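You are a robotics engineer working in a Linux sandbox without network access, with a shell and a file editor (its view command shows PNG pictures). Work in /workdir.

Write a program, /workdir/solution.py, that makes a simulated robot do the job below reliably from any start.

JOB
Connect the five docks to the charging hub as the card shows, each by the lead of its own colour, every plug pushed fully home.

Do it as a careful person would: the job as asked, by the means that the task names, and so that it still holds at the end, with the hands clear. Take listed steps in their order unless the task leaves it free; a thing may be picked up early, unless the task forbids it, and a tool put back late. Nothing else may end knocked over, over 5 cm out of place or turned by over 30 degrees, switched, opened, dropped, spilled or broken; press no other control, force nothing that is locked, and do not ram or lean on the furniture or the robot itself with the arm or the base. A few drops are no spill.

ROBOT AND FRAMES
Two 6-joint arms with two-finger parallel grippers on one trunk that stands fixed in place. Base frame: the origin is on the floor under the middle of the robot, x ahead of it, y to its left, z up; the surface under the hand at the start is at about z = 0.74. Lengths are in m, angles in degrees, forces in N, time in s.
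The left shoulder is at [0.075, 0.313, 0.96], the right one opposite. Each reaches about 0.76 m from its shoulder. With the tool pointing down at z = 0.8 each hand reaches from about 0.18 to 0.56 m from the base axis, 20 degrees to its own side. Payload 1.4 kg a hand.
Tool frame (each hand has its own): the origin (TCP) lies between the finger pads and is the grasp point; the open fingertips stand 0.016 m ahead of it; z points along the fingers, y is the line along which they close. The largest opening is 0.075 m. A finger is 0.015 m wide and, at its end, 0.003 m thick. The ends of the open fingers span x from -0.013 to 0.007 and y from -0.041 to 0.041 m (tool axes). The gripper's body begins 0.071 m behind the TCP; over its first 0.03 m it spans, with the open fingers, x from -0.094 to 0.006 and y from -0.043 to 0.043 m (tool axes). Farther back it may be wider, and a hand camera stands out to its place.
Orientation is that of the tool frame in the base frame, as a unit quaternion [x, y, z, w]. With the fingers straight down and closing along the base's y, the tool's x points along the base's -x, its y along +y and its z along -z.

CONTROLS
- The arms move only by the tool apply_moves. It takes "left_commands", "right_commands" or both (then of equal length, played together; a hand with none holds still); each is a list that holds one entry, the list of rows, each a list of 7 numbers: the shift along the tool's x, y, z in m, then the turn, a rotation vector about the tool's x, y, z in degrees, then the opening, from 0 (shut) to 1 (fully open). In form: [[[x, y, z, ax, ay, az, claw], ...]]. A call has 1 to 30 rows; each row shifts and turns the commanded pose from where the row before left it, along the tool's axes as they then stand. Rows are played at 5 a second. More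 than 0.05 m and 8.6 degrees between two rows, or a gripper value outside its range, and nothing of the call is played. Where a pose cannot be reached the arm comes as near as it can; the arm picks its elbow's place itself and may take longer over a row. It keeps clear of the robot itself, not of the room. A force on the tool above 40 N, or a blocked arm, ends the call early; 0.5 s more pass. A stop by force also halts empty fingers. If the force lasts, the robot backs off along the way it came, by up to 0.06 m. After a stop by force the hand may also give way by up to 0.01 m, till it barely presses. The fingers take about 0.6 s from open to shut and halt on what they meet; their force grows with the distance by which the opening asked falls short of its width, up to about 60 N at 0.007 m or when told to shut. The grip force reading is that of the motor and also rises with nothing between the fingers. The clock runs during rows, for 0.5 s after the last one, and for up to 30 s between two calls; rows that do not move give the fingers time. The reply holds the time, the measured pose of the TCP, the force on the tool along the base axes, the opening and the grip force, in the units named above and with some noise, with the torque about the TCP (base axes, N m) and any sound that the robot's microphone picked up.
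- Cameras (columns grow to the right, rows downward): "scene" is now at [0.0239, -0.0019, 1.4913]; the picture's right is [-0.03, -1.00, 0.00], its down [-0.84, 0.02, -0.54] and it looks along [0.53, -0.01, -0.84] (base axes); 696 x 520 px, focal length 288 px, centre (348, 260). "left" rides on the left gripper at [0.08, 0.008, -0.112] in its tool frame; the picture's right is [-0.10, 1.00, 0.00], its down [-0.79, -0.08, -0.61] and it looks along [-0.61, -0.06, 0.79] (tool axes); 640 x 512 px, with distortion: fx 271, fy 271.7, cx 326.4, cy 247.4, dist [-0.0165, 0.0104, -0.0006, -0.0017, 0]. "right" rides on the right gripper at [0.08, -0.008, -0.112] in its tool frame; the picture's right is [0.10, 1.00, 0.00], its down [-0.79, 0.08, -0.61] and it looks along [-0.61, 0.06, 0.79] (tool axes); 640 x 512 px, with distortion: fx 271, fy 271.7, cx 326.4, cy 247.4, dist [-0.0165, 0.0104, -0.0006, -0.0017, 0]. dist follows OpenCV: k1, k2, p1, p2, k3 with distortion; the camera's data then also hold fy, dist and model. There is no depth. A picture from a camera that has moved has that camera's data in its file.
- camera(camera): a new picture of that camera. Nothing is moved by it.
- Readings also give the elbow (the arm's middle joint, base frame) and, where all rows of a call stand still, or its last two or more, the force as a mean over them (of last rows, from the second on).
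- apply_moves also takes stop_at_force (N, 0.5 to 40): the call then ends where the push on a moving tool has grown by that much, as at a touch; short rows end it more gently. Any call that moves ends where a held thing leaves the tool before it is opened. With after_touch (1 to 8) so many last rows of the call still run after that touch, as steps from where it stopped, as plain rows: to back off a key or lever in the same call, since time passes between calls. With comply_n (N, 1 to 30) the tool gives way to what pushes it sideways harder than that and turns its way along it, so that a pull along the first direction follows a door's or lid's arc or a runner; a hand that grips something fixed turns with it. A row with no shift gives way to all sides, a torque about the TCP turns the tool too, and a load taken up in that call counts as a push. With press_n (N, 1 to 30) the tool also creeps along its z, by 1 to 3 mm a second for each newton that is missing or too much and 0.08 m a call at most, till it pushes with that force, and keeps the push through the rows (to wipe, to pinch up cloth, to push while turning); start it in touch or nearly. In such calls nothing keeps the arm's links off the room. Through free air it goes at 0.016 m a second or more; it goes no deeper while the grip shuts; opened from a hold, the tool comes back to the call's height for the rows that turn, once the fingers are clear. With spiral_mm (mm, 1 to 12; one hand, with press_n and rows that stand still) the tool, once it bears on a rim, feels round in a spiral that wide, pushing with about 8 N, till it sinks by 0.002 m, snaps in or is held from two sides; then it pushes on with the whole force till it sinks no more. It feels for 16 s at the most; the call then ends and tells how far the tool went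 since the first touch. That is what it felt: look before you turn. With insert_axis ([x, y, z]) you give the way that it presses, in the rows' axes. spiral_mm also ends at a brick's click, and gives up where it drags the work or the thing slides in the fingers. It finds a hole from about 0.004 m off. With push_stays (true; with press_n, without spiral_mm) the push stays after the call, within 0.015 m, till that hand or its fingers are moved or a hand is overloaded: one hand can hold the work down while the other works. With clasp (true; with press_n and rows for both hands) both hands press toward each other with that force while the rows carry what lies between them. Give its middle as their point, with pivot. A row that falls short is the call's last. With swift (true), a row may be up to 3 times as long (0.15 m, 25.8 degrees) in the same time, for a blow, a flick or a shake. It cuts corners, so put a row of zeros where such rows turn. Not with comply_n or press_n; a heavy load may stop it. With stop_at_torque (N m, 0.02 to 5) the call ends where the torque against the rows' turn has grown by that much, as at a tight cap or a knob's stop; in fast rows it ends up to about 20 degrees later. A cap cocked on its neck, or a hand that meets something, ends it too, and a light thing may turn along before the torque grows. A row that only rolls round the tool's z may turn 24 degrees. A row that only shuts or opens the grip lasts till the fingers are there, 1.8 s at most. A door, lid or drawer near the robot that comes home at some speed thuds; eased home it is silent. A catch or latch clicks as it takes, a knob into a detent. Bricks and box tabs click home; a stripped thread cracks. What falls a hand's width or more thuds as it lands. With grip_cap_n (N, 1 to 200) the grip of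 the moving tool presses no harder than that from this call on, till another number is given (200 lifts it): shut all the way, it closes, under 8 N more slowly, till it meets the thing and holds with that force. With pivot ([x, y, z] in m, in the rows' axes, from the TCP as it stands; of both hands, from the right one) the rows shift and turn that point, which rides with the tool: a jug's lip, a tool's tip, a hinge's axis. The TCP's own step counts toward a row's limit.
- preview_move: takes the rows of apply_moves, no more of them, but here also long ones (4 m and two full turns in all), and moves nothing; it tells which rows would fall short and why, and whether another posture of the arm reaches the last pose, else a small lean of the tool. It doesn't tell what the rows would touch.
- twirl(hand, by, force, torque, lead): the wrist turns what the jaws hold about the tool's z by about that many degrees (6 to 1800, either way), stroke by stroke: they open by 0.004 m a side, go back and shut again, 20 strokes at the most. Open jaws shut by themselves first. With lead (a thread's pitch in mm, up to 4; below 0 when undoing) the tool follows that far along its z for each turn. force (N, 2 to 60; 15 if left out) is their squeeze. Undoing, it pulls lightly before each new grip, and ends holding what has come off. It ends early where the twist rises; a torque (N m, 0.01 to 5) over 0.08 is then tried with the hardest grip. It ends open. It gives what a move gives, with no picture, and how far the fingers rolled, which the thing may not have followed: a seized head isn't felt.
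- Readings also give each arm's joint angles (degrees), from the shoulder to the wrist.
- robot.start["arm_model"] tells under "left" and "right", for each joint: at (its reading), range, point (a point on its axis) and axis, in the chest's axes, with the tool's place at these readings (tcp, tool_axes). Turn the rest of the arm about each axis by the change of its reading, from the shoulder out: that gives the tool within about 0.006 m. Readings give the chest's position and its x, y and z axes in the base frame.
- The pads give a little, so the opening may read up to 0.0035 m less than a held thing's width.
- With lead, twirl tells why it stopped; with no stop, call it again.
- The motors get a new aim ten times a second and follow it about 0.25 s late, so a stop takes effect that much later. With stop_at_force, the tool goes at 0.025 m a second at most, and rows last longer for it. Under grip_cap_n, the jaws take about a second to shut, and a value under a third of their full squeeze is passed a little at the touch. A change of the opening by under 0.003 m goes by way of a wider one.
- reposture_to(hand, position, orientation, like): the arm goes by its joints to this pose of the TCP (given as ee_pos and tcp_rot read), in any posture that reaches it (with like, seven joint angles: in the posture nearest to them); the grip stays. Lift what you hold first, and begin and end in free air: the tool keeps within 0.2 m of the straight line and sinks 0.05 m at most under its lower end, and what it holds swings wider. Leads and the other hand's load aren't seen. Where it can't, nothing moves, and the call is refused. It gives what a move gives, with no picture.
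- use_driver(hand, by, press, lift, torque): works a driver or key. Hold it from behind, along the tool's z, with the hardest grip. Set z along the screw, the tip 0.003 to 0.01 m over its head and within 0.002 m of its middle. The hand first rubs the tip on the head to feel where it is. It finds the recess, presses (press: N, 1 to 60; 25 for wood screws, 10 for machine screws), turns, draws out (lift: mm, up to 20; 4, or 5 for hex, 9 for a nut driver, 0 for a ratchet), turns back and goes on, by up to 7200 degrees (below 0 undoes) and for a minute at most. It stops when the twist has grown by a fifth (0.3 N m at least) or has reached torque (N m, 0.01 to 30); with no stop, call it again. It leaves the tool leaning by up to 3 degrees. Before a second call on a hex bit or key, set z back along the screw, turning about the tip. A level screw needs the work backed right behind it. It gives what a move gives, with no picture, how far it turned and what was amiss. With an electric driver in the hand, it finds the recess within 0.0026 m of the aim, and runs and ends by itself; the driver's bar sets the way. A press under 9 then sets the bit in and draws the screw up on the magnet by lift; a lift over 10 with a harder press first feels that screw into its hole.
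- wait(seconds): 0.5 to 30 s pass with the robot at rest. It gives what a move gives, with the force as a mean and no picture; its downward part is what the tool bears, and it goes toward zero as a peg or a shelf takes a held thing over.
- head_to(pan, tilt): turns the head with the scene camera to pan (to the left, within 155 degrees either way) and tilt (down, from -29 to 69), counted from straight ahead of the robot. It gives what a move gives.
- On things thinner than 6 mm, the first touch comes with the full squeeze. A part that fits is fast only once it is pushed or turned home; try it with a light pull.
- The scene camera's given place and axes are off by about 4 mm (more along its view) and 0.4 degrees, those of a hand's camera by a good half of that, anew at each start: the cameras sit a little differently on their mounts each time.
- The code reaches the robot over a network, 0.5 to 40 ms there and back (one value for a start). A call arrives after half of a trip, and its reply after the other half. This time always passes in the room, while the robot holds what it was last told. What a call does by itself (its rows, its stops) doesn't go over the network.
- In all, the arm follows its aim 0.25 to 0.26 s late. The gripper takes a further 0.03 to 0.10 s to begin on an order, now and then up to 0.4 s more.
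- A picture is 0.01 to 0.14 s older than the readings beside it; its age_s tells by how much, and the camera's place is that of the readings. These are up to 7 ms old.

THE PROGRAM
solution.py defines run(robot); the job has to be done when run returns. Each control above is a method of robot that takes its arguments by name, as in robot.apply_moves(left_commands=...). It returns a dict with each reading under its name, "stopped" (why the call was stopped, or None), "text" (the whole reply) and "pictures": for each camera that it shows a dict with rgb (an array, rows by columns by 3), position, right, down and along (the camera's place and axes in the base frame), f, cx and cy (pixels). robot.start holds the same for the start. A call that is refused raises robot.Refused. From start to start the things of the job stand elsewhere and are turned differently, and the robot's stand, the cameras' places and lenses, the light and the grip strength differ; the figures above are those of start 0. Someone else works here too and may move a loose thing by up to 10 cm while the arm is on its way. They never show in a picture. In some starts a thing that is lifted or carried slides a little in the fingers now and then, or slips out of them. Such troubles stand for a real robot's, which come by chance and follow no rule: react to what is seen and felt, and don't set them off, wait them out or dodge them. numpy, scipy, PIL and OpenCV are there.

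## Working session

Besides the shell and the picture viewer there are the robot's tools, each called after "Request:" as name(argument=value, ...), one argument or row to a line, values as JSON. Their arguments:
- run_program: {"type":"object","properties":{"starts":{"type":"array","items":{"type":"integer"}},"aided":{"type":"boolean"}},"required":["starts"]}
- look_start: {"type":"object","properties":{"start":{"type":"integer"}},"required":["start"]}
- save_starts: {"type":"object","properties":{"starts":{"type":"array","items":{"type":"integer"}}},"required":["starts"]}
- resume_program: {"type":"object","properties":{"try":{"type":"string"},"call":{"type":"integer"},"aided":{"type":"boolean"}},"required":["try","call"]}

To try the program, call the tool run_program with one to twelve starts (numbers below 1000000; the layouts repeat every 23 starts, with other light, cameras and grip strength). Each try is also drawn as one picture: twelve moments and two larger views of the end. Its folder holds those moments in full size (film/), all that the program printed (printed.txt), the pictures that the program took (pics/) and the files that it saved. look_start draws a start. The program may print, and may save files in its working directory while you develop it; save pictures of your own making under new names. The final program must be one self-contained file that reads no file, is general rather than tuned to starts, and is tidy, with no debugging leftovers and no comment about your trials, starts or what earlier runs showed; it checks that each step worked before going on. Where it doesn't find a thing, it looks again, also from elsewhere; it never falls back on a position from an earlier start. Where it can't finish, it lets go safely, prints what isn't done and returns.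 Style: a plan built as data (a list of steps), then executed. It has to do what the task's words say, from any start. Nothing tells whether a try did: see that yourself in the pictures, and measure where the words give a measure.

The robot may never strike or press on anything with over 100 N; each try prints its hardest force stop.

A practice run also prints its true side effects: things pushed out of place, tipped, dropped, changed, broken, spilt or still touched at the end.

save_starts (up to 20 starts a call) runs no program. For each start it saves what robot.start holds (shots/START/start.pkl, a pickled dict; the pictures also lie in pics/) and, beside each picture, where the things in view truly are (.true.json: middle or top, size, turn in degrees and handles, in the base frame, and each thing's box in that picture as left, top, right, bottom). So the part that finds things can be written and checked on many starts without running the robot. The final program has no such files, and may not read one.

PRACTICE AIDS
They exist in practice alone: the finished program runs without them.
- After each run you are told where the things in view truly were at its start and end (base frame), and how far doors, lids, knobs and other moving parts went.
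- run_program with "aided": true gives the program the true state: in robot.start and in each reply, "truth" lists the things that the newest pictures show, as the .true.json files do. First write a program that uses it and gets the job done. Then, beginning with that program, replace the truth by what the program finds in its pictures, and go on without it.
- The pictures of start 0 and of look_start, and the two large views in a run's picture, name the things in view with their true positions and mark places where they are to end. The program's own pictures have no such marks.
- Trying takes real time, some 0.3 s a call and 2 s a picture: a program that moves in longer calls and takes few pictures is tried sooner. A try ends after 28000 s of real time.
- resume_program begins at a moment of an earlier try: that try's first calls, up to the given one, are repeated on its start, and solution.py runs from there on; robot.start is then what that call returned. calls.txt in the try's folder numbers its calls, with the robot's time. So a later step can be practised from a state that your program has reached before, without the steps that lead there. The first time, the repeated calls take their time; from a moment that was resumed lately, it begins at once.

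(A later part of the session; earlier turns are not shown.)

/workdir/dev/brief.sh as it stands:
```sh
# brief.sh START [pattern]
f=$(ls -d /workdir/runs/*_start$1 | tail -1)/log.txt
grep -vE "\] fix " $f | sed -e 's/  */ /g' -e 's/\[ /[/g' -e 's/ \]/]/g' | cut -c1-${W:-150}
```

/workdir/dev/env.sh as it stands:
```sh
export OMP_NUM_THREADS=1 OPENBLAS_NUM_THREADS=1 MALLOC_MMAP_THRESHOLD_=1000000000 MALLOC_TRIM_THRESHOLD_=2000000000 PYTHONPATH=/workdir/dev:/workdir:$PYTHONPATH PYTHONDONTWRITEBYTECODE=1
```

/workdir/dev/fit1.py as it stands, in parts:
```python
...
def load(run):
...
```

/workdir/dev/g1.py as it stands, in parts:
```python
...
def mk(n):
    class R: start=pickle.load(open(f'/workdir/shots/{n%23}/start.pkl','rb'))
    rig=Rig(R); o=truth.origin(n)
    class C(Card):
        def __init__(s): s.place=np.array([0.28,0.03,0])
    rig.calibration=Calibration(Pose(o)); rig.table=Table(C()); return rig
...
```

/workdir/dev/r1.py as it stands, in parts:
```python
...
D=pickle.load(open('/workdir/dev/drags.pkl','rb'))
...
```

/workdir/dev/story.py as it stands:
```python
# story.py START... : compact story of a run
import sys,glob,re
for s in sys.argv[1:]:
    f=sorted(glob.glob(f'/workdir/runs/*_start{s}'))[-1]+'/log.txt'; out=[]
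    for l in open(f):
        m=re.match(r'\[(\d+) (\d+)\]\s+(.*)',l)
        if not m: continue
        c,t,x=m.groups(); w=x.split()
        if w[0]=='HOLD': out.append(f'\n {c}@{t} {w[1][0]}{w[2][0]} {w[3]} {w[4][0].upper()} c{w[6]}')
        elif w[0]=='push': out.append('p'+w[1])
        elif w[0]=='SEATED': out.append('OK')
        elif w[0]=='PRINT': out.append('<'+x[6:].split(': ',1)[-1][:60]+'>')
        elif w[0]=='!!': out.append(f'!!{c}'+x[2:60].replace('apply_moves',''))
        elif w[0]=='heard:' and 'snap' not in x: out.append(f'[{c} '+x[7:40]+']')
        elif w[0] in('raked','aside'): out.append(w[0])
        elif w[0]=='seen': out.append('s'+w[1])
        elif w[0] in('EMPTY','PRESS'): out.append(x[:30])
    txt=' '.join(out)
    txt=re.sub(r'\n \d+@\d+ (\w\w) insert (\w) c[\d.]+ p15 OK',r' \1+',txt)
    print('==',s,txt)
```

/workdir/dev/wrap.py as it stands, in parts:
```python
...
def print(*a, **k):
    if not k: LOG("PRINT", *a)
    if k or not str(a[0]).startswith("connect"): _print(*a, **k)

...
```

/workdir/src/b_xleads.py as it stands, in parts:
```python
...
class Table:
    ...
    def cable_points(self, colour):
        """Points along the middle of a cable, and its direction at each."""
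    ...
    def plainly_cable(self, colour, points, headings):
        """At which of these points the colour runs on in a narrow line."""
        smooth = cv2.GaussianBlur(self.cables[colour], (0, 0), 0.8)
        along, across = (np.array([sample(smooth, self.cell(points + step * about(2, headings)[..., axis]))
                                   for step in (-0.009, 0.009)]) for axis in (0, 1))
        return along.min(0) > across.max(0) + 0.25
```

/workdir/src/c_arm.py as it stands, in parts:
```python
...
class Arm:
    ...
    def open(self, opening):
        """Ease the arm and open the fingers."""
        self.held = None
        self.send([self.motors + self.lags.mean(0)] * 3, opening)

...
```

Request:
run_program(
  starts=[174,178,165,194,175,169,162,172],
)

```text
start 174: the program ran to its end; ended at 217 s after 122 calls; force stops 1, the hardest at 40 N; side effects: yellow charge lead a is still touched; picture: runs/017_start174/film.png
truly, at the start (base frame, m): blue charging lead middle [0.426, 0.315, 0.744]; blue hub plug middle [0.367, 0.195, 0.746], turned -169.0 degrees; blue dock plug middle [0.45, 0.213, 0.746], turned -169.0 degrees; red charging lead middle [0.687, 0.376, 0.742]; red hub plug middle [0.608, 0.296, 0.746], turned 158.0 degrees; yellow charging lead middle [0.403, 0.42, 0.742]; yellow hub plug middle [0.332, 0.333, 0.746], turned 163.0 degrees; yellow dock plug middle [0.412, 0.308, 0.746], turned 163.0 degrees; green charging lead middle [0.365, -0.436, 0.742]; green hub plug middle [0.343, -0.326, 0.746], turned -11.0 degrees; green dock plug middle [0.425, -0.341, 0.746], turned -11.0 degrees; orange charging lead middle [0.542, -0.48, 0.742]; orange hub plug middle [0.508, -0.373, 0.746], turned -4.0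 degrees; orange dock plug middle [0.592, -0.381, 0.746], turned -4.0 degrees; cordless flashlight middle [0.559, -0.212, 0.854], turned -90.0 degrees; cordless wine opener middle [0.559, -0.292, 0.875], turned -90.0 degrees
truly, at the end (base frame, m): blue charging lead middle [0.364, 0.125, 0.749]; blue hub plug middle [0.47, -0.038, 0.77], turned -91.0 degrees; blue dock plug middle [0.469, 0.232, 0.77], turned -90.0 degrees; red charging lead middle [0.687, 0.376, 0.742]; red hub plug middle [0.608, 0.296, 0.746], turned 158.0 degrees; yellow charging lead middle [0.331, 0.094, 0.749]; yellow hub plug middle [0.425, -0.103, 0.783], turned -88.0 degrees; yellow dock plug middle [0.427, 0.293, 0.746], turned -62.0 degrees; green charging lead middle [0.365, -0.436, 0.742]; green hub plug middle [0.343, -0.326, 0.746], turned -11.0 degrees; green dock plug middle [0.425, -0.341, 0.746], turned -11.0 degrees; orange charging lead middle [0.542, -0.48, 0.742]; orange hub plug middle [0.508, -0.373, 0.746], turned -4.0 degrees; cordless flashlight middle [0.559, -0.212, 0.854], turned -90.0 degrees; cordless milk whisk middle [0.559, 0.072, 0.872], turned -90.0 degrees; cordless wine opener middle [0.559, -0.292, 0.875], turned -90.0 degrees
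CAPPED

start 178: the program ran to its end; ended at 216 s after 111 calls; force stops 0; side effects: red charge lead a is still touched; yellow charge lead is still touched; picture: runs/017_start178/film.png
truly, at the start (base frame, m): blue charging lead middle [0.415, 0.256, 0.743]; blue hub plug middle [0.324, 0.169, 0.746], turned 174.0 degrees; blue dock plug middle [0.407, 0.162, 0.746], turned 174.0 degrees; red charging lead middle [0.675, 0.321, 0.742]; red hub plug middle [0.587, 0.251, 0.746], turned 150.0 degrees; yellow charging lead middle [0.374, 0.364, 0.742]; yellow hub plug middle [0.312, 0.271, 0.746], turned 169.0 degrees; yellow dock plug middle [0.395, 0.254, 0.746], turned 169.0 degrees; green charging lead middle [0.444, -0.578, 0.742]; green hub plug middle [0.409, -0.471, 0.746], turned -3.0 degrees; green dock plug middle [0.492, -0.476, 0.746], turned -3.0 degrees; orange charging lead middle [0.56, -0.531, 0.743]; orange hub plug middle [0.513, -0.418, 0.746], turned -13.0 degrees; orange dock plug middle [0.594, -0.438, 0.746], turned -13.0 degrees; cordless flashlight middle [0.559, -0.262, 0.854], turned -90.0 degrees; cordless wine opener middle [0.559, -0.342, 0.875], turned -90.0 degrees
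truly, at the end (base frame, m): blue charging lead middle [0.406, 0.111, 0.749]; blue hub plug middle [0.47, -0.088, 0.77], turned -92.0 degrees; blue dock plug middle [0.469, 0.182, 0.77], turned -89.0 degrees; red charging lead middle [0.467, 0.174, 0.757]; red hub plug middle [0.454, -0.052, 0.77], turned -90.0 degrees; yellow charging lead middle [0.369, -0.064, 0.755]; yellow hub plug middle [0.47, -0.152, 0.77], turned -90.0 degrees; yellow dock plug middle [0.471, 0.022, 0.77], turned -90.0 degrees; green charging lead middle [0.444, -0.578, 0.742]; green hub plug middle [0.409, -0.471, 0.746], turned -3.0 degrees; green dock plug middle [0.492, -0.476, 0.746], turned -3.0 degrees; orange charging lead middle [0.56, -0.531, 0.743]; orange hub plug middle [0.513, -0.418, 0.746], turned -13.0 degrees; orange dock plug middle [0.594, -0.438, 0.746], turned -13.0 degrees; cordless milk whisk middle [0.559, 0.022, 0.872], turned -90.0 degrees; cordless pepper mill middle [0.559, 0.102, 0.862], turned -90.0 degrees
CAPPED

start 165: the program ran to its end; ended at 216 s after 93 calls; force stops 0; side effects: none; picture: runs/017_start165/film.png
truly, at the start (base frame, m): blue charging lead middle [0.401, 0.316, 0.746]; blue hub plug middle [0.333, 0.194, 0.746], turned -158.0 degrees; blue dock plug middle [0.41, 0.227, 0.746], turned -158.0 degrees; red charging lead middle [0.72, 0.4, 0.742]; red hub plug middle [0.695, 0.291, 0.746], turned -171.0 degrees; red dock plug middle [0.778, 0.306, 0.746], turned -171.0 degrees; yellow charging lead middle [0.392, 0.361, 0.742]; yellow hub plug middle [0.367, 0.252, 0.746], turned -171.0 degrees; yellow dock plug middle [0.45, 0.265, 0.746], turned -171.0 degrees; green charging lead middle [0.421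, -0.483, 0.742]; green hub plug middle [0.362, -0.388, 0.746], turned 10.0 degrees; green dock plug middle [0.444, -0.373, 0.746], turned 10.0 degrees; orange charging lead middle [0.579, -0.509, 0.742]; orange hub plug middle [0.549, -0.401, 0.746], turned -6.0 degrees; orange dock plug middle [0.633, -0.411, 0.746], turned -6.0 degrees; cordless wine opener middle [0.559, -0.292, 0.875], turned -90.0 degrees
truly, at the end (base frame, m): blue charging lead middle [0.397, 0.097, 0.75]; blue hub plug middle [0.47, -0.038, 0.77], turned -91.0 degrees; blue dock plug middle [0.469, 0.232, 0.77], turned -89.0 degrees; red charging lead middle [0.72, 0.4, 0.742]; red hub plug middle [0.695, 0.291, 0.746], turned -171.0 degrees; red dock plug middle [0.778, 0.306, 0.746], turned -171.0 degrees; yellow charging lead middle [0.365, 0.05, 0.749]; yellow hub plug middle [0.47, -0.102, 0.77], turned -90.0 degrees; yellow dock plug middle [0.418, 0.222, 0.746], turned -47.0 degrees; green charging lead middle [0.421, -0.483, 0.742]; green hub plug middle [0.362, -0.388, 0.746], turned 10.0 degrees; green dock plug middle [0.444, -0.373, 0.746], turned 10.0 degrees; orange charging lead middle [0.579, -0.509, 0.742]; orange hub plug middle [0.549, -0.401, 0.746], turned -6.0 degrees; orange dock plug middle [0.633, -0.411, 0.746], turned -6.0 degrees; cordless wine opener middle [0.559, -0.292, 0.875], turned -90.0 degrees
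CAPPED

start 194: the program ran to its end; ended at 215 s after 106 calls; force stops 0; side effects: red charge lead a is still touched; picture: runs/017_start194/film.png
truly, at the start (base frame, m): blue charging lead middle [0.434, 0.321, 0.744]; blue hub plug middle [0.363, 0.21, 0.746], turned -174.0 degrees; blue dock plug middle [0.446, 0.22, 0.746], turned -174.0 degrees; red charging lead middle [0.699, 0.454, 0.742]; red hub plug middle [0.642, 0.357, 0.746], turned 172.0 degrees; red dock plug middle [0.726, 0.346, 0.746], turned 172.0 degrees; yellow charging lead middle [0.38, 0.403, 0.742]; yellow hub plug middle [0.357, 0.293, 0.746], turned -170.0 degrees; yellow dock plug middle [0.44, 0.308, 0.746], turned -170.0 degrees; green charging lead middle [0.483, -0.504, 0.742]; green hub plug middle [0.39, -0.441, 0.746], turned 34.0 degrees; green dock plug middle [0.46, -0.394, 0.746], turned 34.0 degrees; orange charging lead middle [0.601, -0.487, 0.742]; orange hub plug middle [0.522, -0.408, 0.746], turned 23.0 degrees; orange dock plug middle [0.599, -0.376, 0.746], turned 23.0 degrees; cordless flashlight middle [0.559, -0.212, 0.854], turned -90.0 degrees
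truly, at the end (base frame, m): blue charging lead middle [0.374, 0.14, 0.749]; blue hub plug middle [0.47, -0.037, 0.77], turned -92.0 degrees; blue dock plug middle [0.469, 0.232, 0.77], turned -90.0 degrees; red charging lead middle [0.655, 0.442, 0.745]; red hub plug middle [0.456, 0.369, 0.767], turned 125.0 degrees; red dock plug middle [0.726, 0.346, 0.746], turned 172.0 degrees; yellow charging lead middle [0.362, -0.013, 0.754]; yellow hub plug middle [0.47, -0.102, 0.77], turned -90.0 degrees; yellow dock plug middle [0.471, 0.072, 0.77], turned -90.0 degrees; green charging lead middle [0.483, -0.504, 0.742]; green hub plug middle [0.39, -0.441, 0.746], turned 34.0 degrees; green dock plug middle [0.46, -0.394, 0.746], turned 34.0 degrees; orange charging lead middle [0.601, -0.487, 0.742]; orange hub plug middle [0.522, -0.408, 0.746], turned 23.0 degrees; orange dock plug middle [0.599, -0.376, 0.746], turned 23.0 degrees; cordless salt mill middle [0.559, 0.232, 0.862], turned -90.0 degrees
CAPPED

start 175: the program ran to its end; ended at 217 s after 113 calls; force stops 0; side effects: red charge lead a is still touched; picture: runs/017_start175/film.png
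truly, at the start (base frame, m): blue charging lead middle [0.41, 0.296, 0.745]; blue hub plug middle [0.321, 0.194, 0.746], turned -174.0 degrees; blue dock plug middle [0.404, 0.205, 0.746], turned -174.0 degrees; red charging lead middle [0.689, 0.395, 0.742]; yellow charging lead middle [0.331, 0.365, 0.742]; yellow hub plug middle [0.338, 0.253, 0.746], turned -155.0 degrees; yellow dock plug middle [0.414, 0.288, 0.746], turned -155.0 degrees; green charging lead middle [0.348, -0.44, 0.742]; green hub plug middle [0.323, -0.331, 0.746], turned -9.0 degrees; green dock plug middle [0.406, -0.344, 0.746], turned -9.0 degrees; orange charging lead middle [0.633, -0.478, 0.742]; orange hub plug middle [0.606, -0.368, 0.746], turned -8.0 degrees; orange dock plug middle [0.689, -0.382, 0.746], turned -8.0 degrees; cordless pepper mill middle [0.559, 0.152, 0.862], turned -90.0 degrees; cordless flashlight middle [0.559, -0.212, 0.854], turned -90.0 degrees; cordless salt mill middle [0.559, 0.232, 0.862], turned -90.0 degrees
truly, at the end (base frame, m): blue charging lead middle [0.419, 0.186, 0.751]; blue hub plug middle [0.47, -0.037, 0.77], turned -91.0 degrees; blue dock plug middle [0.469, 0.232, 0.77], turned -89.0 degrees; red charging lead middle [0.486, 0.225, 0.758]; red hub plug middle [0.47, -0.006, 0.77], turned -91.0 degrees; yellow charging lead middle [0.366, -0.021, 0.749]; yellow hub plug middle [0.47, -0.102, 0.77], turned -90.0 degrees; yellow dock plug middle [0.471, 0.072, 0.77], turned -89.0 degrees; green charging lead middle [0.348, -0.44, 0.742]; green hub plug middle [0.323, -0.331, 0.746], turned -9.0 degrees; green dock plug middle [0.406, -0.344, 0.746], turned -9.0 degrees; orange charging lead middle [0.633, -0.478, 0.742]; orange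 hub plug middle [0.606, -0.368, 0.746], turned -8.0 degrees; orange dock plug middle [0.689, -0.382, 0.746], turned -8.0 degrees; cordless milk whisk middle [0.559, 0.072, 0.872], turned -90.0 degrees; cordless pepper mill middle [0.559, 0.152, 0.862], turned -90.0 degrees
CAPPED

start 169: the program ran to its end; ended at 218 s after 103 calls; force stops 0; side effects: red charge lead a is still touched; picture: runs/017_start169/film.png
truly, at the start (base frame, m): blue charging lead middle [0.353, 0.318, 0.742]; blue hub plug middle [0.334, 0.207, 0.746], turned -168.0 degrees; blue dock plug middle [0.415, 0.226, 0.746], turned -168.0 degrees; red charging lead middle [0.675, 0.437, 0.742]; red hub plug middle [0.647, 0.328, 0.746], turned -172.0 degrees; yellow charging lead middle [0.426, 0.414, 0.743]; yellow hub plug middle [0.385, 0.309, 0.746], turned -180.0 degrees; yellow dock plug middle [0.469, 0.31, 0.746], turned -179.0 degrees; green charging lead middle [0.361, -0.44, 0.742]; green hub plug middle [0.353, -0.328, 0.746], turned -18.0 degrees; green dock plug middle [0.433, -0.353, 0.746], turned -18.0 degrees; orange charging lead middle [0.684, -0.364, 0.742]; orange hub plug middle [0.673, -0.252, 0.746], turned -16.0 degrees; cordless pepper mill middle [0.559, 0.152, 0.862], turned -90.0 degrees; cordless flashlight middle [0.559, -0.212, 0.854], turned -90.0 degrees; cordless salt mill middle [0.559, 0.232, 0.862], turned -90.0 degrees
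truly, at the end (base frame, m): blue charging lead middle [0.374, 0.105, 0.748]; blue hub plug middle [0.47, -0.038, 0.77], turned -91.0 degrees; red charging lead middle [0.496, 0.273, 0.753]; red hub plug middle [0.414, 0.037, 0.783], turned -120.0 degrees; red dock plug middle [0.719, 0.342, 0.746], turned -109.0 degrees; yellow charging lead middle [0.362, -0.01, 0.754]; yellow hub plug middle [0.47, -0.102, 0.77], turned -90.0 degrees; yellow dock plug middle [0.471, 0.072, 0.77], turned -90.0 degrees; green charging lead middle [0.361, -0.44, 0.742]; green hub plug middle [0.353, -0.328, 0.746], turned -18.0 degrees; green dock plug middle [0.433, -0.353, 0.746], turned -18.0 degrees; orange charging lead middle [0.684, -0.364, 0.742]; orange dock plug middle [0.753, -0.277, 0.746], turned -16.0 degrees; cordless milk whisk middle [0.559, 0.072, 0.872], turned -90.0 degrees; cordless pepper mill middle [0.559, 0.152, 0.862], turned -90.0 degrees; cordless salt mill middle [0.559, 0.232, 0.862], turned -90.0 degrees
CAPPED

start 162: the program ran to its end; ended at 221 s after 121 calls; force stops 0; side effects: none; picture: runs/017_start162/film.png
truly, at the start (base frame, m): blue charging lead middle [0.413, 0.331, 0.743]; blue hub plug middle [0.363, 0.23, 0.746], turned 175.0 degrees; blue dock plug middle [0.447, 0.224, 0.746], turned 175.0 degrees; red charging lead middle [0.635, 0.433, 0.742]; yellow charging lead middle [0.366, 0.325, 0.742]; yellow hub plug middle [0.319, 0.222, 0.746], turned 178.0 degrees; yellow dock plug middle [0.403, 0.224, 0.746], turned 171.0 degrees; green charging lead middle [0.444, -0.52, 0.742]; green hub plug middle [0.396, -0.418, 0.746], turned 3.0 degrees; green dock plug middle [0.48, -0.413, 0.746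], turned 3.0 degrees; orange charging lead middle [0.607, -0.445, 0.742]; orange hub plug middle [0.632, -0.336, 0.746], turned -35.0 degrees; orange dock plug middle [0.7, -0.385, 0.746], turned -35.0 degrees; cordless pepper mill middle [0.559, 0.152, 0.862], turned -90.0 degrees; cordless salt mill middle [0.559, 0.232, 0.862], turned -90.0 degrees; cordless wine opener middle [0.559, -0.292, 0.875], turned -90.0 degrees
truly, at the end (base frame, m): blue charging lead middle [0.377, 0.07, 0.755]; blue hub plug middle [0.47, -0.038, 0.77], turned -91.0 degrees; blue dock plug middle [0.469, 0.232, 0.77], turned -89.0 degrees; red charging lead middle [0.635, 0.433, 0.742]; red hub plug middle [0.62, 0.322, 0.746], turned -166.0 degrees; red dock plug middle [0.701, 0.344, 0.746], turned -166.0 degrees; yellow charging lead middle [0.383, -0.009, 0.75]; yellow hub plug middle [0.47, -0.102, 0.77], turned -91.0 degrees; yellow dock plug middle [0.471, 0.072, 0.77], turned -90.0 degrees; green charging lead middle [0.444, -0.52, 0.742]; green hub plug middle [0.396, -0.418, 0.746], turned 3.0 degrees; green dock plug middle [0.48, -0.413, 0.746], turned 3.0 degrees; orange charging lead middle [0.607, -0.445, 0.742]; orange hub plug middle [0.632, -0.336, 0.746], turned -35.0 degrees; orange dock plug middle [0.7, -0.385, 0.746], turned -35.0 degrees; cordless salt mill middle [0.559, 0.232, 0.862], turned -90.0 degrees
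CAPPED

start 172: the program ran to its end; ended at 215 s after 114 calls; force stops 0; side effects: red charge lead a is still touched; picture: runs/017_start172/film.png
truly, at the start (base frame, m): blue charging lead middle [0.408, 0.335, 0.742]; blue hub plug middle [0.371, 0.229, 0.746], turned -178.0 degrees; blue dock plug middle [0.455, 0.234, 0.746], turned -178.0 degrees; red charging lead middle [0.634, 0.368, 0.742]; red hub plug middle [0.593, 0.264, 0.746], turned -179.0 degrees; red dock plug middle [0.677, 0.266, 0.746], turned -179.0 degrees; yellow charging lead middle [0.332, 0.317, 0.734]; yellow hub plug middle [0.325, 0.189, 0.746], turned 178.0 degrees; yellow dock plug middle [0.409, 0.186, 0.746], turned 178.0 degrees; green charging lead middle [0.436, -0.395, 0.742]; green hub plug middle [0.341, -0.335, 0.746], turned 36.0 degrees; green dock plug middle [0.409, -0.285, 0.746], turned 36.0 degrees; orange charging lead middle [0.558, -0.578, 0.742]; orange hub plug middle [0.511, -0.476, 0.746], turned 3.0 degrees; orange dock plug middle [0.595, -0.473, 0.746], turned 3.0 degrees; cordless wine opener middle [0.559, -0.342, 0.875], turned -90.0 degrees
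truly, at the end (base frame, m): blue charging lead middle [0.357, 0.061, 0.75]; blue hub plug middle [0.47, -0.088, 0.77], turned -91.0 degrees; blue dock plug middle [0.469, 0.182, 0.77], turned -90.0 degrees; red charging lead middle [0.633, 0.368, 0.745]; red hub plug middle [0.591, 0.264, 0.764], turned -178.0 degrees; red dock plug middle [0.677, 0.266, 0.746], turned -179.0 degrees; yellow charging lead middle [0.337, -0.121, 0.753]; yellow hub plug middle [0.47, -0.152, 0.77], turned -90.0 degrees; yellow dock plug middle [0.471, 0.022, 0.77], turned -90.0 degrees; green charging lead middle [0.436, -0.395, 0.742]; green hub plug middle [0.341, -0.335, 0.746], turned 36.0 degrees; green dock plug middle [0.409, -0.285, 0.746], turned 36.0 degrees; orange charging lead middle [0.558, -0.578, 0.742]; orange hub plug middle [0.511, -0.476, 0.746], turned 3.0 degrees; orange dock plug middle [0.595, -0.473, 0.746], turned 3.0 degrees; cordless salt mill middle [0.559, 0.182, 0.862], turned -90.0 degrees
CAPPED
```

```bash
cd /workdir && . dev/env.sh && python dev/story.py 174 178 165 194 175 169 162 172 | cut -c1-260; grep -h vias runs/017_*/log.txt | head -40 | tr '\n' ';'
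```

```text
== 174 s4 s3 s1 s0  bh+ s0  bd+ 
 61@121 yh insert L c2.3 !!64  stopped in row 1 (left hand): the force on th p15 p15 p15 p15 p15 <it did not go into its socket> aside 
 116@207 yh insert R c0.1 <CAPPED>
== 178 s4 s3 s1 s0  bh+ s0  bd+  yh+ s0  yd+ 
 98@193 rh insert L c3.5 <CAPPED>
== 165 s4 s3 s1 s0  bh+ s0  bd+  yh+ s0 
 74@152 yd rake R c4.8 raked s5 s2 
 86@191 yd rake R c4.3 raked s5 <CAPPED>
== 194 s4 s3 s1 s0  bh+ s0  bd+  yh+ s0  yd+ 
 91@182 rh rake L c3.8 raked s1 s0 
 102@206 rh shift L c3.2 <CAPPED>
== 175 s4 s3 s1 s0  bh+ s0  bd+  yh+ s0  yd+ 
 91@181 rh insert L c2.7 <CAPPED>
== 169 s4 s3 s1 s0  bh+ s0  bd+  yh+ s0 s1 s2  yd+ 
 93@198 rh insert L c3.1 <CAPPED>
== 162 s4 s3 s1 s0 
 21@48 yh insert L c0.0 p15 p15 OK s0  yd+ s0 
 76@148 bh insert L c0.1 p15 p15 OK s0  bd+ <CAPPED>
== 172 s4 s3 s1 s0  yh+ s0  yd+  bh+ s0 s1 s2  bd+ 
 109@206 rh insert L c1.0 <CAPPED>
[26 56] vias True 2;[56 109] vias False 0;[81 156] vias False 1;[110 200] vias False 0;[26 60] vias True 2;[46 98] vias False 0;[61 122] vias False 1;[26 62] vias True 2;[44 97] vias False 0;[61 130] vias False 1;[82 173] vias False 1;[102 211] vias True 1;[26 58] vias True 2;[50 100] vias False 1;[71 135] vias False 1;[98 184] vias False 0;[26 58] vias True 2;[49 100] vias False 0;[67 129] vias False 1;[121 214] vias False 0;[26 60] vias True 2;[46 98] vias False 0;[61 122] vias False 1;[78 153] vias False 1;[100 194] vias True 1;[26 60] vias True 2;[48 100] vias False 0;[63 127] vias True 2;[87 168] vias False 1;[105 204] vias False 1;[26 60] vias True 2;[46 98] vias False 0;[63 128] vias False 1;[80 158] vias False 1;
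```

```bash
cd /workdir/dev && . ./env.sh && W=170 sh brief.sh 174 | sed -n '/^\[5[0-9] /,$p' | head -70;  W=170 sh brief.sh 165 | sed -n '/^\[7[0-9] /,$p' | head -30; python tb.py 165:74 86; cp v.png v2.png; python show.py 0.75 4 - 174:59 61 67 69 165:71 74 86 93
```

```text
[51 103] held 0 fit 0.65 [-0.5 -0.2 0.3] [0.1 0.5 -0.7] front 9.2 rear z -6.2 | free 0.66 [-1.5 -0.1 0.8]
[54 107] close [-2.3 0.3 -2.5]
[56 109] close [-0.9 -0.1 -1.]
[57 113] heard: snap
[57 113] push 15 [4.1 -0.4 -1.9] [0.2 1.2] tongue 6.5
[57 113] SEATED blue dock
[61 121] hover insert yd93(-67,383,z6,a-107) yh93(-147,407,z6,a-108) [-0.3833 -0.2605 0.3588]
[61 121] HOLD yellow hub insert left cost 2.3 [-0.1497 0.4204 0.0184] tilt 30 heading -78 None
[62 124] close [-0.5 1.6 -0.4]
[63 126] down 0.004 [-0.6 0.8 -0.1] [-1.0, 3.3, 9.8]
[64 126] !! apply_moves stopped in row 1 (left hand): the force on the tool passed its limit a []
[65 128] took gap 17.4 [-1.498 0.2321 -0.2343] height 0.8 plug z 6.0
[67 129] held 0 fit 0.46 [4.7 0.4 0.9] [0.3 -0.7 0.1] front 0.8 rear z -6.5 | free 0.48 [1.3 0.4 2.5]
[67 129] vias False 1
[69 136] held 0 fit 0.46 [-0.6 -0.4 0.5] [0.3 0.7 -0.3] front 1.4 rear z -7.2 | free 0.52 [-2.8 -0.3 1.7]
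[72 139] close [-1.4 1.7 -1.4]
[74 141] close [0.7 -0.4 -0.6]
[75 145] push 15 [-3. -0.8 -0.1] [1.6 1.2] tongue 9.5
[77 146] held 0 fit 0.53 [-1.1 -0. 0.4] [0.4 -0.4 -0.7] front 2.5 rear z -7.5 | free 0.55 [-2.3 0. 1.]
[80 150] close [-0.3 0. 0.3]
[81 153] push 15 [-4.8 -0.8 0.2] [1.1 2.] tongue 9.5
[83 155] held 0 fit 0.43 [0.2 -0.3 -0.1] [0.5 -0. -0.6] front 2.2 rear z -7.4 | free 0.47 [0.2 -0.5 -0.]
[86 159] close [-0.2 0.4 0.]
[87 162] push 15 [-4. -0.6 -3.3] [0.9 -0.] tongue 9.5
[89 164] held 0 fit 0.51 [0.4 -0.4 -0.1] [0.5 0.1 -1.2] front 1.8 rear z -7.4 | free 0.51 [0.5 -0.4 -0.1]
[92 168] close [-1. -0.3 0.1]
[93 171] push 15 [-3.9 -1. -0.5] [1.9 2.] tongue 9.5
[95 173] held 0 fit 0.58 [0.6 -0.2 -0.2] [0.3 0.5 -1.] front 1.1 rear z -7.3 | free 0.58 [1.4 -0.2 -0.3]
[98 176] close [-1. 1.6 -2.8]
[100 178] close [-0.1 1.6 -1.3]
[102 180] close [0.6 0.4 1.6]
[104 182] close! [-1.7 0.2 -1.5]
[105 186] push 15 [-3.9 -2.5 -0.6] [-0.5 1.8] tongue 9.5
[106 188] PRINT connect yellow hub: it did not go into its socket
[106 188] aside False [-0.0881 -0.0248 0.0168]
[113 195] hover insert yh96(-72,-28,z6,a-41) [-1.3126 0.8545 -3.7045]
[116 207] hover insert yh96(-72,-28,z6,a-41) [0.16 1.8865 -1.0018]
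[116 207] HOLD yellow hub insert right cost 0.1 [-0.0814 -0.0202 0.0185] tilt 25 heading -41 None
[117 210] close [1.3 1.7 -1.1]
[118 212] down 0.004 [1.2 1.5 -1.] [-0.3, 1.3, 6.7]
[119 213] took gap 17.2 [1.5455 1.2144 -1.0828] height -0.1 plug z 6.0
[121 214] held 0 fit 0.74 [1.2 -0.3 0.8] [-0.5 -1. -0.2] front 5.2 rear z -6.4 | free 0.77 [-0.8 -0.4 2.1]
[121 214] vias False 0
[122 217] PRINT CAPPED
[122 217] real 518 cpu 35
[71 142] seen 0 rh82(203,382,z5,a-78) rd78(282,396,z6,a-79) yd73(-27,329,z6,a8) oh96(69,-335,z6,a84) od91(152,-344,z6,a84) gh91(-118,-322,z6,a101) gd72(-35,-307,z6,a100)
[74 152] hover rake yd73(-27,329,z6,a8) [-1.5919 -1.1477 -2.3876]
[74 152] HOLD yellow dock rake right cost 4.8 [-0.196 0.3083 0.0173] tilt 32 heading 103 [-0.1425 -0.0019 0.0173]
[75 155] close [-1.1 -2.4 -1.9]
[76 157] down 0.004 [-0.9 -2.3 2.2] [-1.2, -3.7, 4.8]
[77 163] raked [-3.2619 16.3148 1.2422] [0.6, 4.5, 2.1]
[80 170] seen 5 rh82(203,382,z5,a-78) rd78(282,396,z6,a-79) od91(150,-344,z6,a85) oh96(68,-335,z6,a84) gd86(-35,-308,z6,a100) gh91(-118,-323,z6,a99)
[83 180] seen 2 rh82(203,382,z5,a-78) rd78(282,396,z6,a-79) yd74(-29,325,z6,a31) od91(150,-344,z6,a85) oh96(68,-335,z6,a84) gd86(-35,-308,z6,a100) gh91(-118,-323,z6,a99)
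[86 191] hover rake yd90(-32,324,z6,a32) [-8.0465 -4.193 -7.7784]
[86 191] HOLD yellow dock rake right cost 4.3 [-0.1762 0.2683 0.0173] tilt 32 heading 100 [-0.1228 -0.0418 0.0173]
[87 194] close [0.9 0.6 1.9]
[88 196] down 0.004 [-0.3 -0.6 1.9] [-1.4, -3.8, 4.9]
[89 202] raked [-3.314 16.1885 0.8802] [0.8, 4.3, 4.0]
[92 209] seen 5 rh82(203,382,z5,a-78) rd78(282,396,z6,a-79) yd85(-66,289,z6,a45) oh96(68,-335,z6,a85) od91(151,-344,z6,a84) gd86(-35,-308,z6,a100) gh91(-118,-323,z6,a100)
[93 216] PRINT CAPPED
[93 216] real 493 cpu 49
```

View /workdir/dev/v.png

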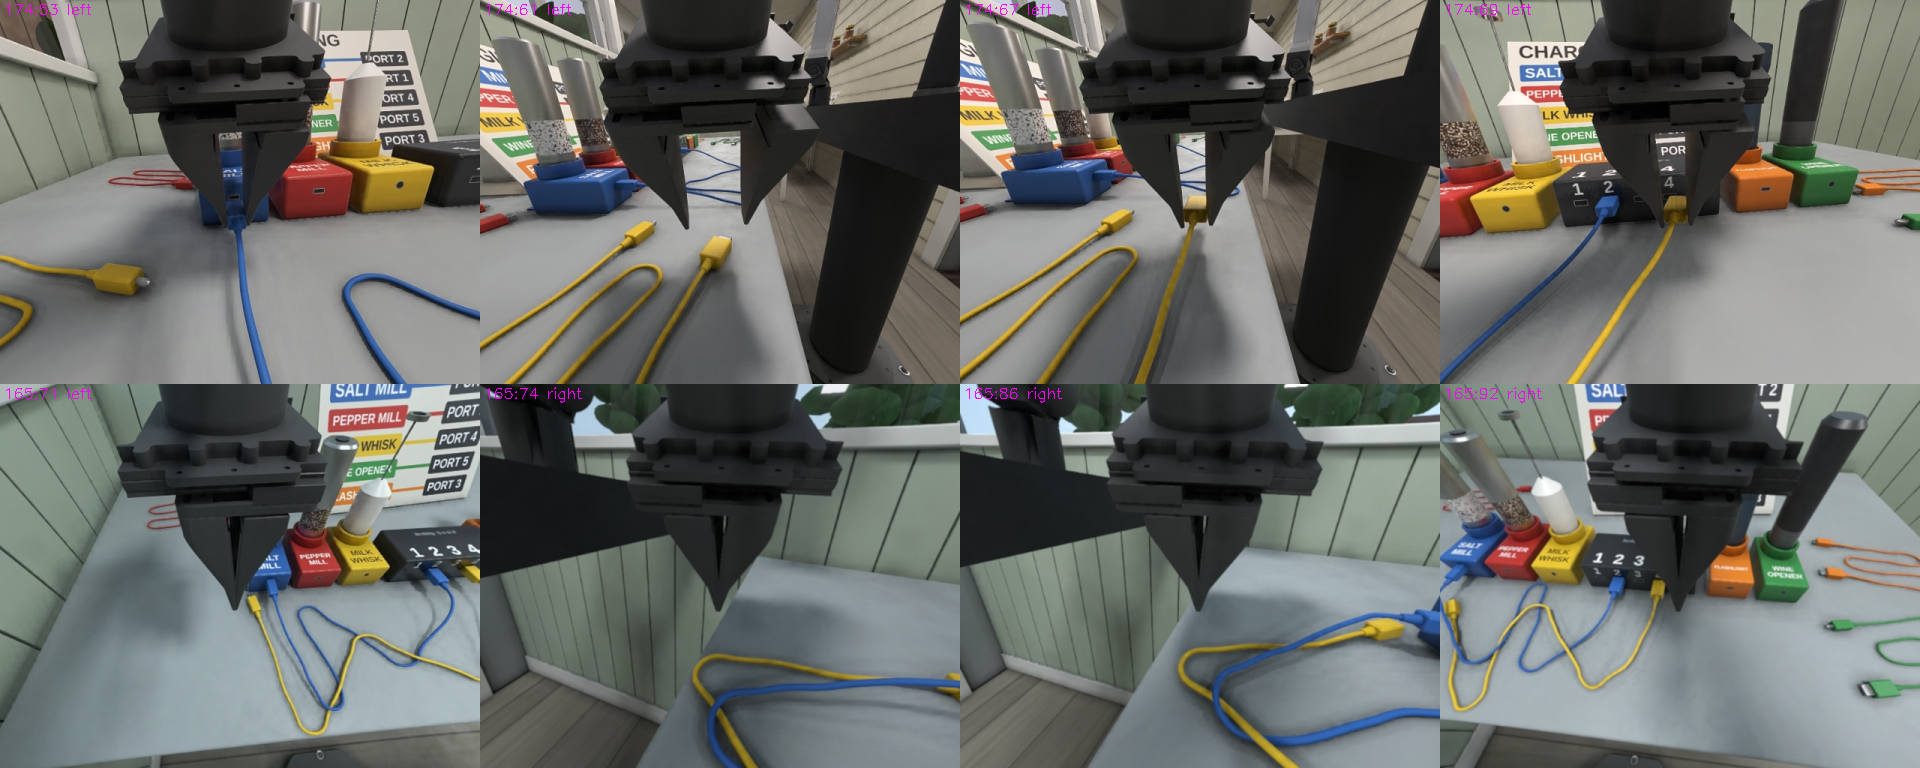

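```bash
cd /workdir && ls runs/015_start151 runs/015_start150; cat runs/015_start151/printed.txt | tail -5; du -sh runs; df -h /workdir | tail -1; . dev/env.sh; python dev/pp.py 015 017 2>&1 | tail -25
```

```text
runs/015_start150:
calls.pkl
calls.txt
film
film.png
log.txt
pics
printed.txt
solution.py
tables.pkl
views.pkl

runs/015_start151:
calls.pkl
calls.txt
film
film.png
log.txt
pics
printed.txt
solution.py
tables.pkl
views.pkl
CAPPED
2.5G	runs
/dev/vda        252G  4.2G   78G   6% /
155 275 gh R 25 (-2.1,-0.5>-2.1,-2.4 x1) (-0.6,3.1>1.5,3.1 x8) OK
155 312 gd R 30 (0.3,0.5>1.0,1.0 x2) (-0.4,1.0>0.2,1.0 x11) OK
155 344 oh R 30 (-2.3,-0.4>-2.2,-4.4 x-1) (0.4,3.4>2.0,2.2 x7) OK
155 399 od R 30 (-1.0,1.3>-1.8,-3.8 x-1) (-0.3,3.2>1.1,2.6 x4) OK
156 174 gh R 25 (0.3,0.1>-2.0,-1.6 x1) (1.0,2.6>0.9,1.5 x9) OK
158 159 gh R 25 (-0.2,1.4>2.4,0.1 x0) (1.1,1.9>0.7,1.3 x9) OK
158 230 oh R 25 (0.4,0.5>2.8,1.1 x0) (-0.4,2.4>1.3,0.2 x-0) (-0.6,-0.2>0.0,0.7 x8) OK
159 266 oh R 30 (0.0,0.4>2.2,-0.5 x-0) (0.0,1.6>-0.3,1.3 x8) OK
160 227 oh R 25 (0.4,0.7>0.8,1.5 x-1) (0.3,1.7>2.8,1.4 x-1) (-0.1,0.4>0.6,1.0 x-1) (0.8,0.2>1.9,1.4 x-1) (-1.3,0.7>-0.1,1.4 x7) OK
186 150 rh L 25 (0.5,0.2>-1.3,0.7 x1) (1.2,1.3>-0.5,0.1 x0) (1.3,-0.3>0.0,1.6 x9) OK
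186 256 oh R 25 (0.8,0.8>-0.7,-3.1 x-1) (0.8,2.6>0.0,2.2 x7) OK
162 39 yh L 25 (2.3,0.7>-1.7,0.5 x0) (1.7,2.5>0.3,1.8 x8) OK
162 89 bh L 25 (1.5,1.0>1.5,-0.6 x-0) (1.7,2.9>-0.2,2.2 x8) OK
174 75 yh L 30 (1.2,0.6>0.8,1.1 x-3) (1.1,2.3>0.3,2.2 x-5) (1.3,0.0>0.3,-3.3 x-4) (1.6,2.1>0.9,1.5 x-4) (-0.3,0.3>-3.0,1.2 x-4) FAIL
('bd', 'L') 21 first 21 seated y,z [-0.2 -0. ] [0.6 0.5]
('bh', 'L') 20 first 19 seated y,z [0.  0.8] [0.4 1. ]
('gd', 'R') 12 first 10 seated y,z [ 0.8 -0.4] [0.5 0.7]
('gh', 'R') 12 first 9 seated y,z [0.7 1.1] [0.7 0.7]
('od', 'R') 12 first 11 seated y,z [0.4 0.5] [0.8 0.7]
('oh', 'R') 12 first 5 seated y,z [0.4 1. ] [0.6 0.7]
('rd', 'L') 12 first 11 seated y,z [0.1 0.2] [0.7 0.4]
('rh', 'L') 12 first 10 seated y,z [0.1 0.8] [0.6 0.5]
('yd', 'L') 18 first 17 seated y,z [-0.7  0.2] [0.5 0.4]
('yh', 'L') 15 first 13 seated y,z [-0.2  1.2] [0.6 0.6]
('yh', 'R') 2 first 2 seated y,z [1.2 0.1] [0.6 0.5]
```

```bash
cd /workdir && sed -n 26,140p src/c_arm.py; cat src/b_wcard.py
```

```text
FRONT_CORNER, REAR_CORNER = np.array([-0.013, 0, 0.016]), np.array([0.007, 0, 0.016])


def obstacles(table):
    """What the arms keep clear of, as boxes (low, high) with a padding."""
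    found = [(low, high, 0) for low, high in station_boxes().values()]
    found += [((0.079, y, 0), (0.079, y, 0.24), 0.027) for y in DOCK_Y.values()]
    found += [((-1, WALL_Y, -1), (1, 1, 0.22), 0), ((-1, WALL_Y + 0.04, -1), (1, 1, 1), 0)]
    card = table.card.pose_at(table.card.place)(Card.OUTLINE)
    found += [(card.min(0), card.max(0) + [0.05, 0, 0], 0.005)]
    found += [(plug.pose.p - [0.022, 0, 0], plug.pose.p, 0.009) for plug in table.seated.values()]
    return [np.array(part, float) for part in zip(*found)]


def distance_to(points, low, high, padding):
    """From each point to the nearest of the boxes."""
    outside = np.maximum(low - points[..., None, :], points[..., None, :] - high)
    return (np.linalg.norm(np.maximum(outside, 0), axis=-1) + np.minimum(outside.max(-1), 0) - padding).min(-1)


def rise(tool):
    return np.multiply.outer(RISE * np.maximum(tool.p[..., 0], 0), np.r_[UP, 0, 0, 0])


class Setback(Exception):
    """A step that did not work."""


class Calibration:
    """Running estimate of how the true hands differ from their readings.

    Unknowns: the shift and turn of the robot's base, and for each arm six joint offsets and four sags."""

    def __init__(self, station):
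        self.station = station
        spread = np.radians([0.7, 1.5, 1.5, 1.7, 1.7, 1.7, 0.06, 0.06, 0.3, 0.3])
        self.cov = np.diag(np.r_[0.007, 0.007, 0.001, 0.006, spread, spread] ** 2)
        self.mean = np.r_[np.zeros(4), np.tile(np.radians([0, 0, 0, 0, 0, 0, 0.1, 0.06, 0.25, 0.2]), 2)]

    @property
    def base(self):
        """The robot's base in the station's frame."""
        return Pose(self.mean[:3], about(2, self.mean[3])) * self.station.inv()

    def update(self, basis, twist, info):
        """Take in a twist from the expected pose to the seen one; info is the inverse of its covariance."""
        noise = np.linalg.inv(info + 1e-3 * np.eye(6)) + np.diag(POSE_SCATTER ** 2)
        gain = self.cov @ basis.T @ np.linalg.inv(basis @ self.cov @ basis.T + noise)
        self.mean = self.mean + gain @ twist
        self.cov = self.cov - gain @ basis @ self.cov
        self.cov = (self.cov + self.cov.T) / 2


class Arm:
    """One arm. Poses are true ones in the station's frame; q are true joint angles."""

    def __init__(self, rig, side):
        start = rig.robot.start
        self.rig, self.side = rig, side
        self.sign = 1 if side == "left" else -1
        self.share = slice(4, 14) if side == "left" else slice(14, 24)
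        self.chain = Chain(start["arm_model"][side], Pose(start["chest position"], np.array(start["chest axes"]).T))
        self.aim = self.read()
        self.opening = 0.075
        self.mount = self.aim.inv() * View(start["pictures"][side]).camera
        self.aim_known = True
        self.lags = np.zeros((2, 6))
        self.last_fix = (Pose(), np.zeros(6))
        self.held = None

    # Readings and what they mean

    def reading(self, name):
        return self.rig.state[f"{self.side}_{name}"]

    def read(self):
        return Pose(self.reading("ee_pos"), Rotation.from_quat(self.reading("tcp_rot")).as_matrix())

    @property
    def gap(self):
        return self.reading("finger_gap")

    @property
    def motors(self):
        return self.chain.inverse(self.read())[0]

    @property
    def q(self):
        motors = self.motors
        pull = self.chain.inverse(self.aim)[0] - motors
        return motors + self.bend(motors) - BACKLASH * np.clip(pull / 0.005, -1, 1)

    def weight_torques(self, q):
        tool, jac, joints = self.chain.forward(q)
        j = np.moveaxis(joints, -2, 0)
        loads = [(2, (j[1] + j[2]) / 2, 9), (3, (j[2] + j[3]) / 2, 9), (4, j[4], 4), (5, j[5], 3.5),
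                 (6, tool([-0.04, 0, -0.09]), 7)]
        axes = np.swapaxes(jac[..., 3:, :], -1, -2)
        return sum((np.cross(place[..., None, :] - joints, -weight * UP) * axes).sum(-1) * (np.arange(6) < count)
                   for count, place, weight in loads)

    def bend(self, q):
        """By how much the true joint angles exceed the motors' ones."""
        own = self.rig.calibration.mean[self.share]
        return own[:6] + self.weight_torques(q) * np.r_[0, own[6:], 0]

    def remainder(self, tool):
        """What the last picture showed beyond the calibration; it holds near where it was taken."""
        pose, twist = self.last_fix
        apart = pose.twist_to(tool) * Chain.SCALE
        return rise(tool) + twist * np.exp(-(apart ** 2).sum(-1, keepdims=True) / 0.08 ** 2)

    def pose(self, q=None):
        tool = self.rig.calibration.base * self.chain.forward(self.q if q is None else q)[0]
        return tool.moved(self.remainder(tool))


# ---------------------------------------------------------------- the card

class Card:
    """The card on its stand: five rows, each a coloured label joined by a line to a dark port label."""

    ROWS = 0.2213 - 0.0489 * np.arange(5)
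    OUTLINE = vectors(0, *combinations(np.linspace(-0.212, 0.212, 5), np.linspace(0, 0.3, 4)))
    FIGURES = [draw_strokes([np.array(stroke) * [1.32, 1.44] for stroke in strokes], 3, (10, 13), 1.0)
               for strokes in DIGITS.values()]

    def __init__(self, view):
        rough = self.search(view, np.array([0.28, 0.03, 0]), 0.012, (15, 20, 6), 250)[0]
        self.place, self.match = self.settle(view, rough)
        self.colours = np.zeros((len(self.ROWS), len(COLOURS)))
        self.digits = np.zeros((len(self.ROWS), len(DIGITS)))

    @staticmethod
    def pose_at(place):
        return Pose(place * [1, 1, 0], about(2, place[..., 2]) @ about(1, np.radians(30)))

    def search(self, view, around, step, counts, probes):
        """The place (x, y, yaw) on a grid at which the labels match best, and how well."""
        across, height = (np.arange(probes) * 0.618034 % 1 - 0.5) * 0.408, np.linspace(0.003, 0.246, probes)
        inside = np.minimum(np.minimum(0.0194 - np.abs(height[:, None] - self.ROWS).min(1), 0.193 - np.abs(across)),
                            np.abs(across + 0.0327) - 0.0447)
        paper = np.clip(-inside / step * 2, -1, 1)
        places = around + np.stack(combinations(*[np.arange(-n, n + 1) for n in counts]), -1) * step * [1, 1, 6]
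        pale = cv2.GaussianBlur(view.image.min(2), (0, 0), 0.3 + 0.3 * step / view.pixel_size(around * [1, 1, 0]))
        scores = []
        for some in np.array_split(places, len(places) * probes // 10000):
            pose = self.pose_at(some)
            uv = view.project(vectors(0, across, height) @ np.swapaxes(pose.R, 1, 2) + pose.p[:, None])
            values, shown = sample(pale, uv).T, view.shows(uv).T
            values = (values - (values * shown).sum(0) / (shown.sum(0) + 1e-9)) * shown
            scores = np.r_[scores, unit(paper - paper.mean()) @ values / (np.linalg.norm(values, axis=0) + 1)]
        return places[scores.argmax()], scores.max()

    def settle(self, view, place):
        for step in (0.005, 0.002, 0.001):
            place, match = self.search(view, place, step, (3, 3, 3), 2000)
        return place, match

    def read(self, view):
        """Add what this picture shows of each row's colour and digit."""
        pose = self.pose_at(self.settle(view, self.place)[0])
        down, right = np.mgrid[-17:18, -14:15] / 1000
        figures = [cv2.GaussianBlur(figure, (0, 0), 550 * view.pixel_size(pose.p)) for figure in self.FIGURES]
        for row, height in enumerate(self.ROWS):
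            uv = view.project(pose(vectors(0, *combinations(np.linspace(0.02, 0.18, 17), height + np.r_[-0.014, 0.014]))))
            self.colours[row] += [(sample(view.colour(name), uv) * view.shows(uv)).mean() for name in COLOURS]
            uv = view.project(pose(vectors(0, -0.1757 - right, height - down)))
            scores = np.array([best_match(sample(view.image.min(2), uv), figure)[0] for figure in figures])
            if view.shows(uv).all() and scores.max() > 0.82:
                self.digits[row] += np.maximum(scores - scores.max() + 0.2, 0)

    def ports(self):
        """The port of each colour; None while the reading is in doubt."""
        choices = []
        for table in (self.colours, self.digits):
            orders = np.array(list(permutations(range(len(table)))))
            scores = table[np.arange(len(table)), orders].sum(1)
            if np.diff(np.sort(scores))[-1] < 0.08:
                return None
            choices.append(orders[scores.argmax()])
        return {list(COLOURS)[colour]: list(DIGITS)[digit] for colour, digit in zip(*choices)}
```

```bash
cd /workdir && grep -E "hover (shift|rake|insert).* [a-z]hS" runs/0*/log.txt | cut -c1-170 | head -20; echo; grep -E "aside True" runs/0*/log.txt | cut -c1-120 | head; echo; grep -E "hover (shift).* [a-z]dS" runs/0*/log.txt | cut -c1-150 | head -20; cat shots/3/pics/000_scene.true.json | head -c 1500
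```

```text
runs/010_start104/log.txt:[186] hover shift bhS85(-38,382,z8,a-60) bdS82(-87,298,z7,a-55)
runs/010_start92/log.txt:[97] hover insert ghS77(-134,-268,z7,a68)


runs/010_start104/log.txt:[186] hover shift bhS85(-38,382,z8,a-60) bdS82(-87,298,z7,a-55)
runs/013_start140/log.txt:[145 306] hover shift bdS80(58,425,z7,a88) [ 0.4153 -0.6576  1.8871]
runs/013_start140/log.txt:[398 790] hover shift bdS73(-52,250,z7,a16) [ 1.837  -3.4096 -0.8759]
{"time_s": 0.0, "things": [{"name": "blue charging lead", "centre": [0.515, 0.425, 0.742], "corners": [[0.568, 0.48, 0.742], [0.491, 0.498, 0.742], [0.455, 0.361, 0.746], [0.536, 0.34, 0.746]], "top_z": 0.746, "box": [164, 243, 219, 272]}, {"name": "blue hub plug", "centre": [0.448, 0.335, 0.746], "size": [0.018, 0.012, 0.037], "yaw": 165.0, "tilt": 90, "foot_top_z": [0.74, 0.752], "box": [208, 269, 219, 277]}, {"name": "blue dock plug", "centre": [0.53, 0.315, 0.746], "size": [0.014, 0.012, 0.034], "yaw": 165.0, "tilt": 90, "foot_top_z": [0.74, 0.752]}, {"name": "red charging lead", "centre": [0.664, 0.389, 0.742], "corners": [[0.719, 0.442, 0.742], [0.651, 0.465, 0.742], [0.601, 0.328, 0.746], [0.681, 0.303, 0.746]], "top_z": 0.746, "box": [194, 215, 225, 231]}, {"name": "red dock plug", "centre": [0.674, 0.279, 0.746], "size": [0.014, 0.012, 0.034], "yaw": 163.0, "tilt": 90, "foot_top_z": [0.74, 0.752]}, {"name": "yellow charging lead", "centre": [0.346, 0.42, 0.742], "corners": [[0.391, 0.344, 0.746], [0.381, 0.486, 0.742], [0.304, 0.482, 0.742], [0.307, 0.341, 0.746]], "top_z": 0.746, "box": [154, 290, 211, 328]}, {"name": "yellow hub plug", "centre": [0.308, 0.314, 0.746], "size": [0.018, 0.012, 0.037], "yaw": -178.0, "tilt": 90, "foot_top_z": [0.74, 0.752], "box": [208, 314, 223, 322]}, {"name": "yellow dock plug", "centre":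 [0.392, 0.317, 0.746], "size": [0.014, 0.012, 0.038], "yaw": -178.0, "tilt": 90, "foot_top_z": [0.74, 0.752], "box": [211, 286, 228, 293]}, {"name
```

```bash
cd /workdir/dev && . ./env.sh && python - <<'EOF'
from r1 import *
import zlib
for run in sorted(glob.glob('/workdir/runs/01[457]_start*')):
    f=open(run+'/tables.pkl','rb'); D=[]
    while True:
        try: D.append(pickle.load(f))
        except EOFError: break
    t=mk(0).table; out=[]
    for d in D:
        c=d['colour']
        if any(p[0]==c and p[1]==d['kind'] for p in d['plugs']): continue
        t.cables={k:np.frombuffer(zlib.decompress(v),np.uint8).reshape(t.cells.shape[:2]).astype(np.float32)/255 for k,v in d['cables'].items()}
        P,h=t.cable_points(c); ok=t.plainly_cable(c,P,h) if len(P) else []
        out.append('%d:%s%s n%d/%d x%.0f'%(d['call'],c[0],d['kind'][0],len(P),np.sum(ok),P[:,0].min()*1000 if len(P) else 0))
    if out: print(run[-3:],' | '.join(out[:16]))
EOF
```

```text
Traceback (most recent call last):
  File "<stdin>", line 4, in <module>
FileNotFoundError: [Errno 2] No such file or directory: '/workdir/runs/014_start166/tables.pkl'
```

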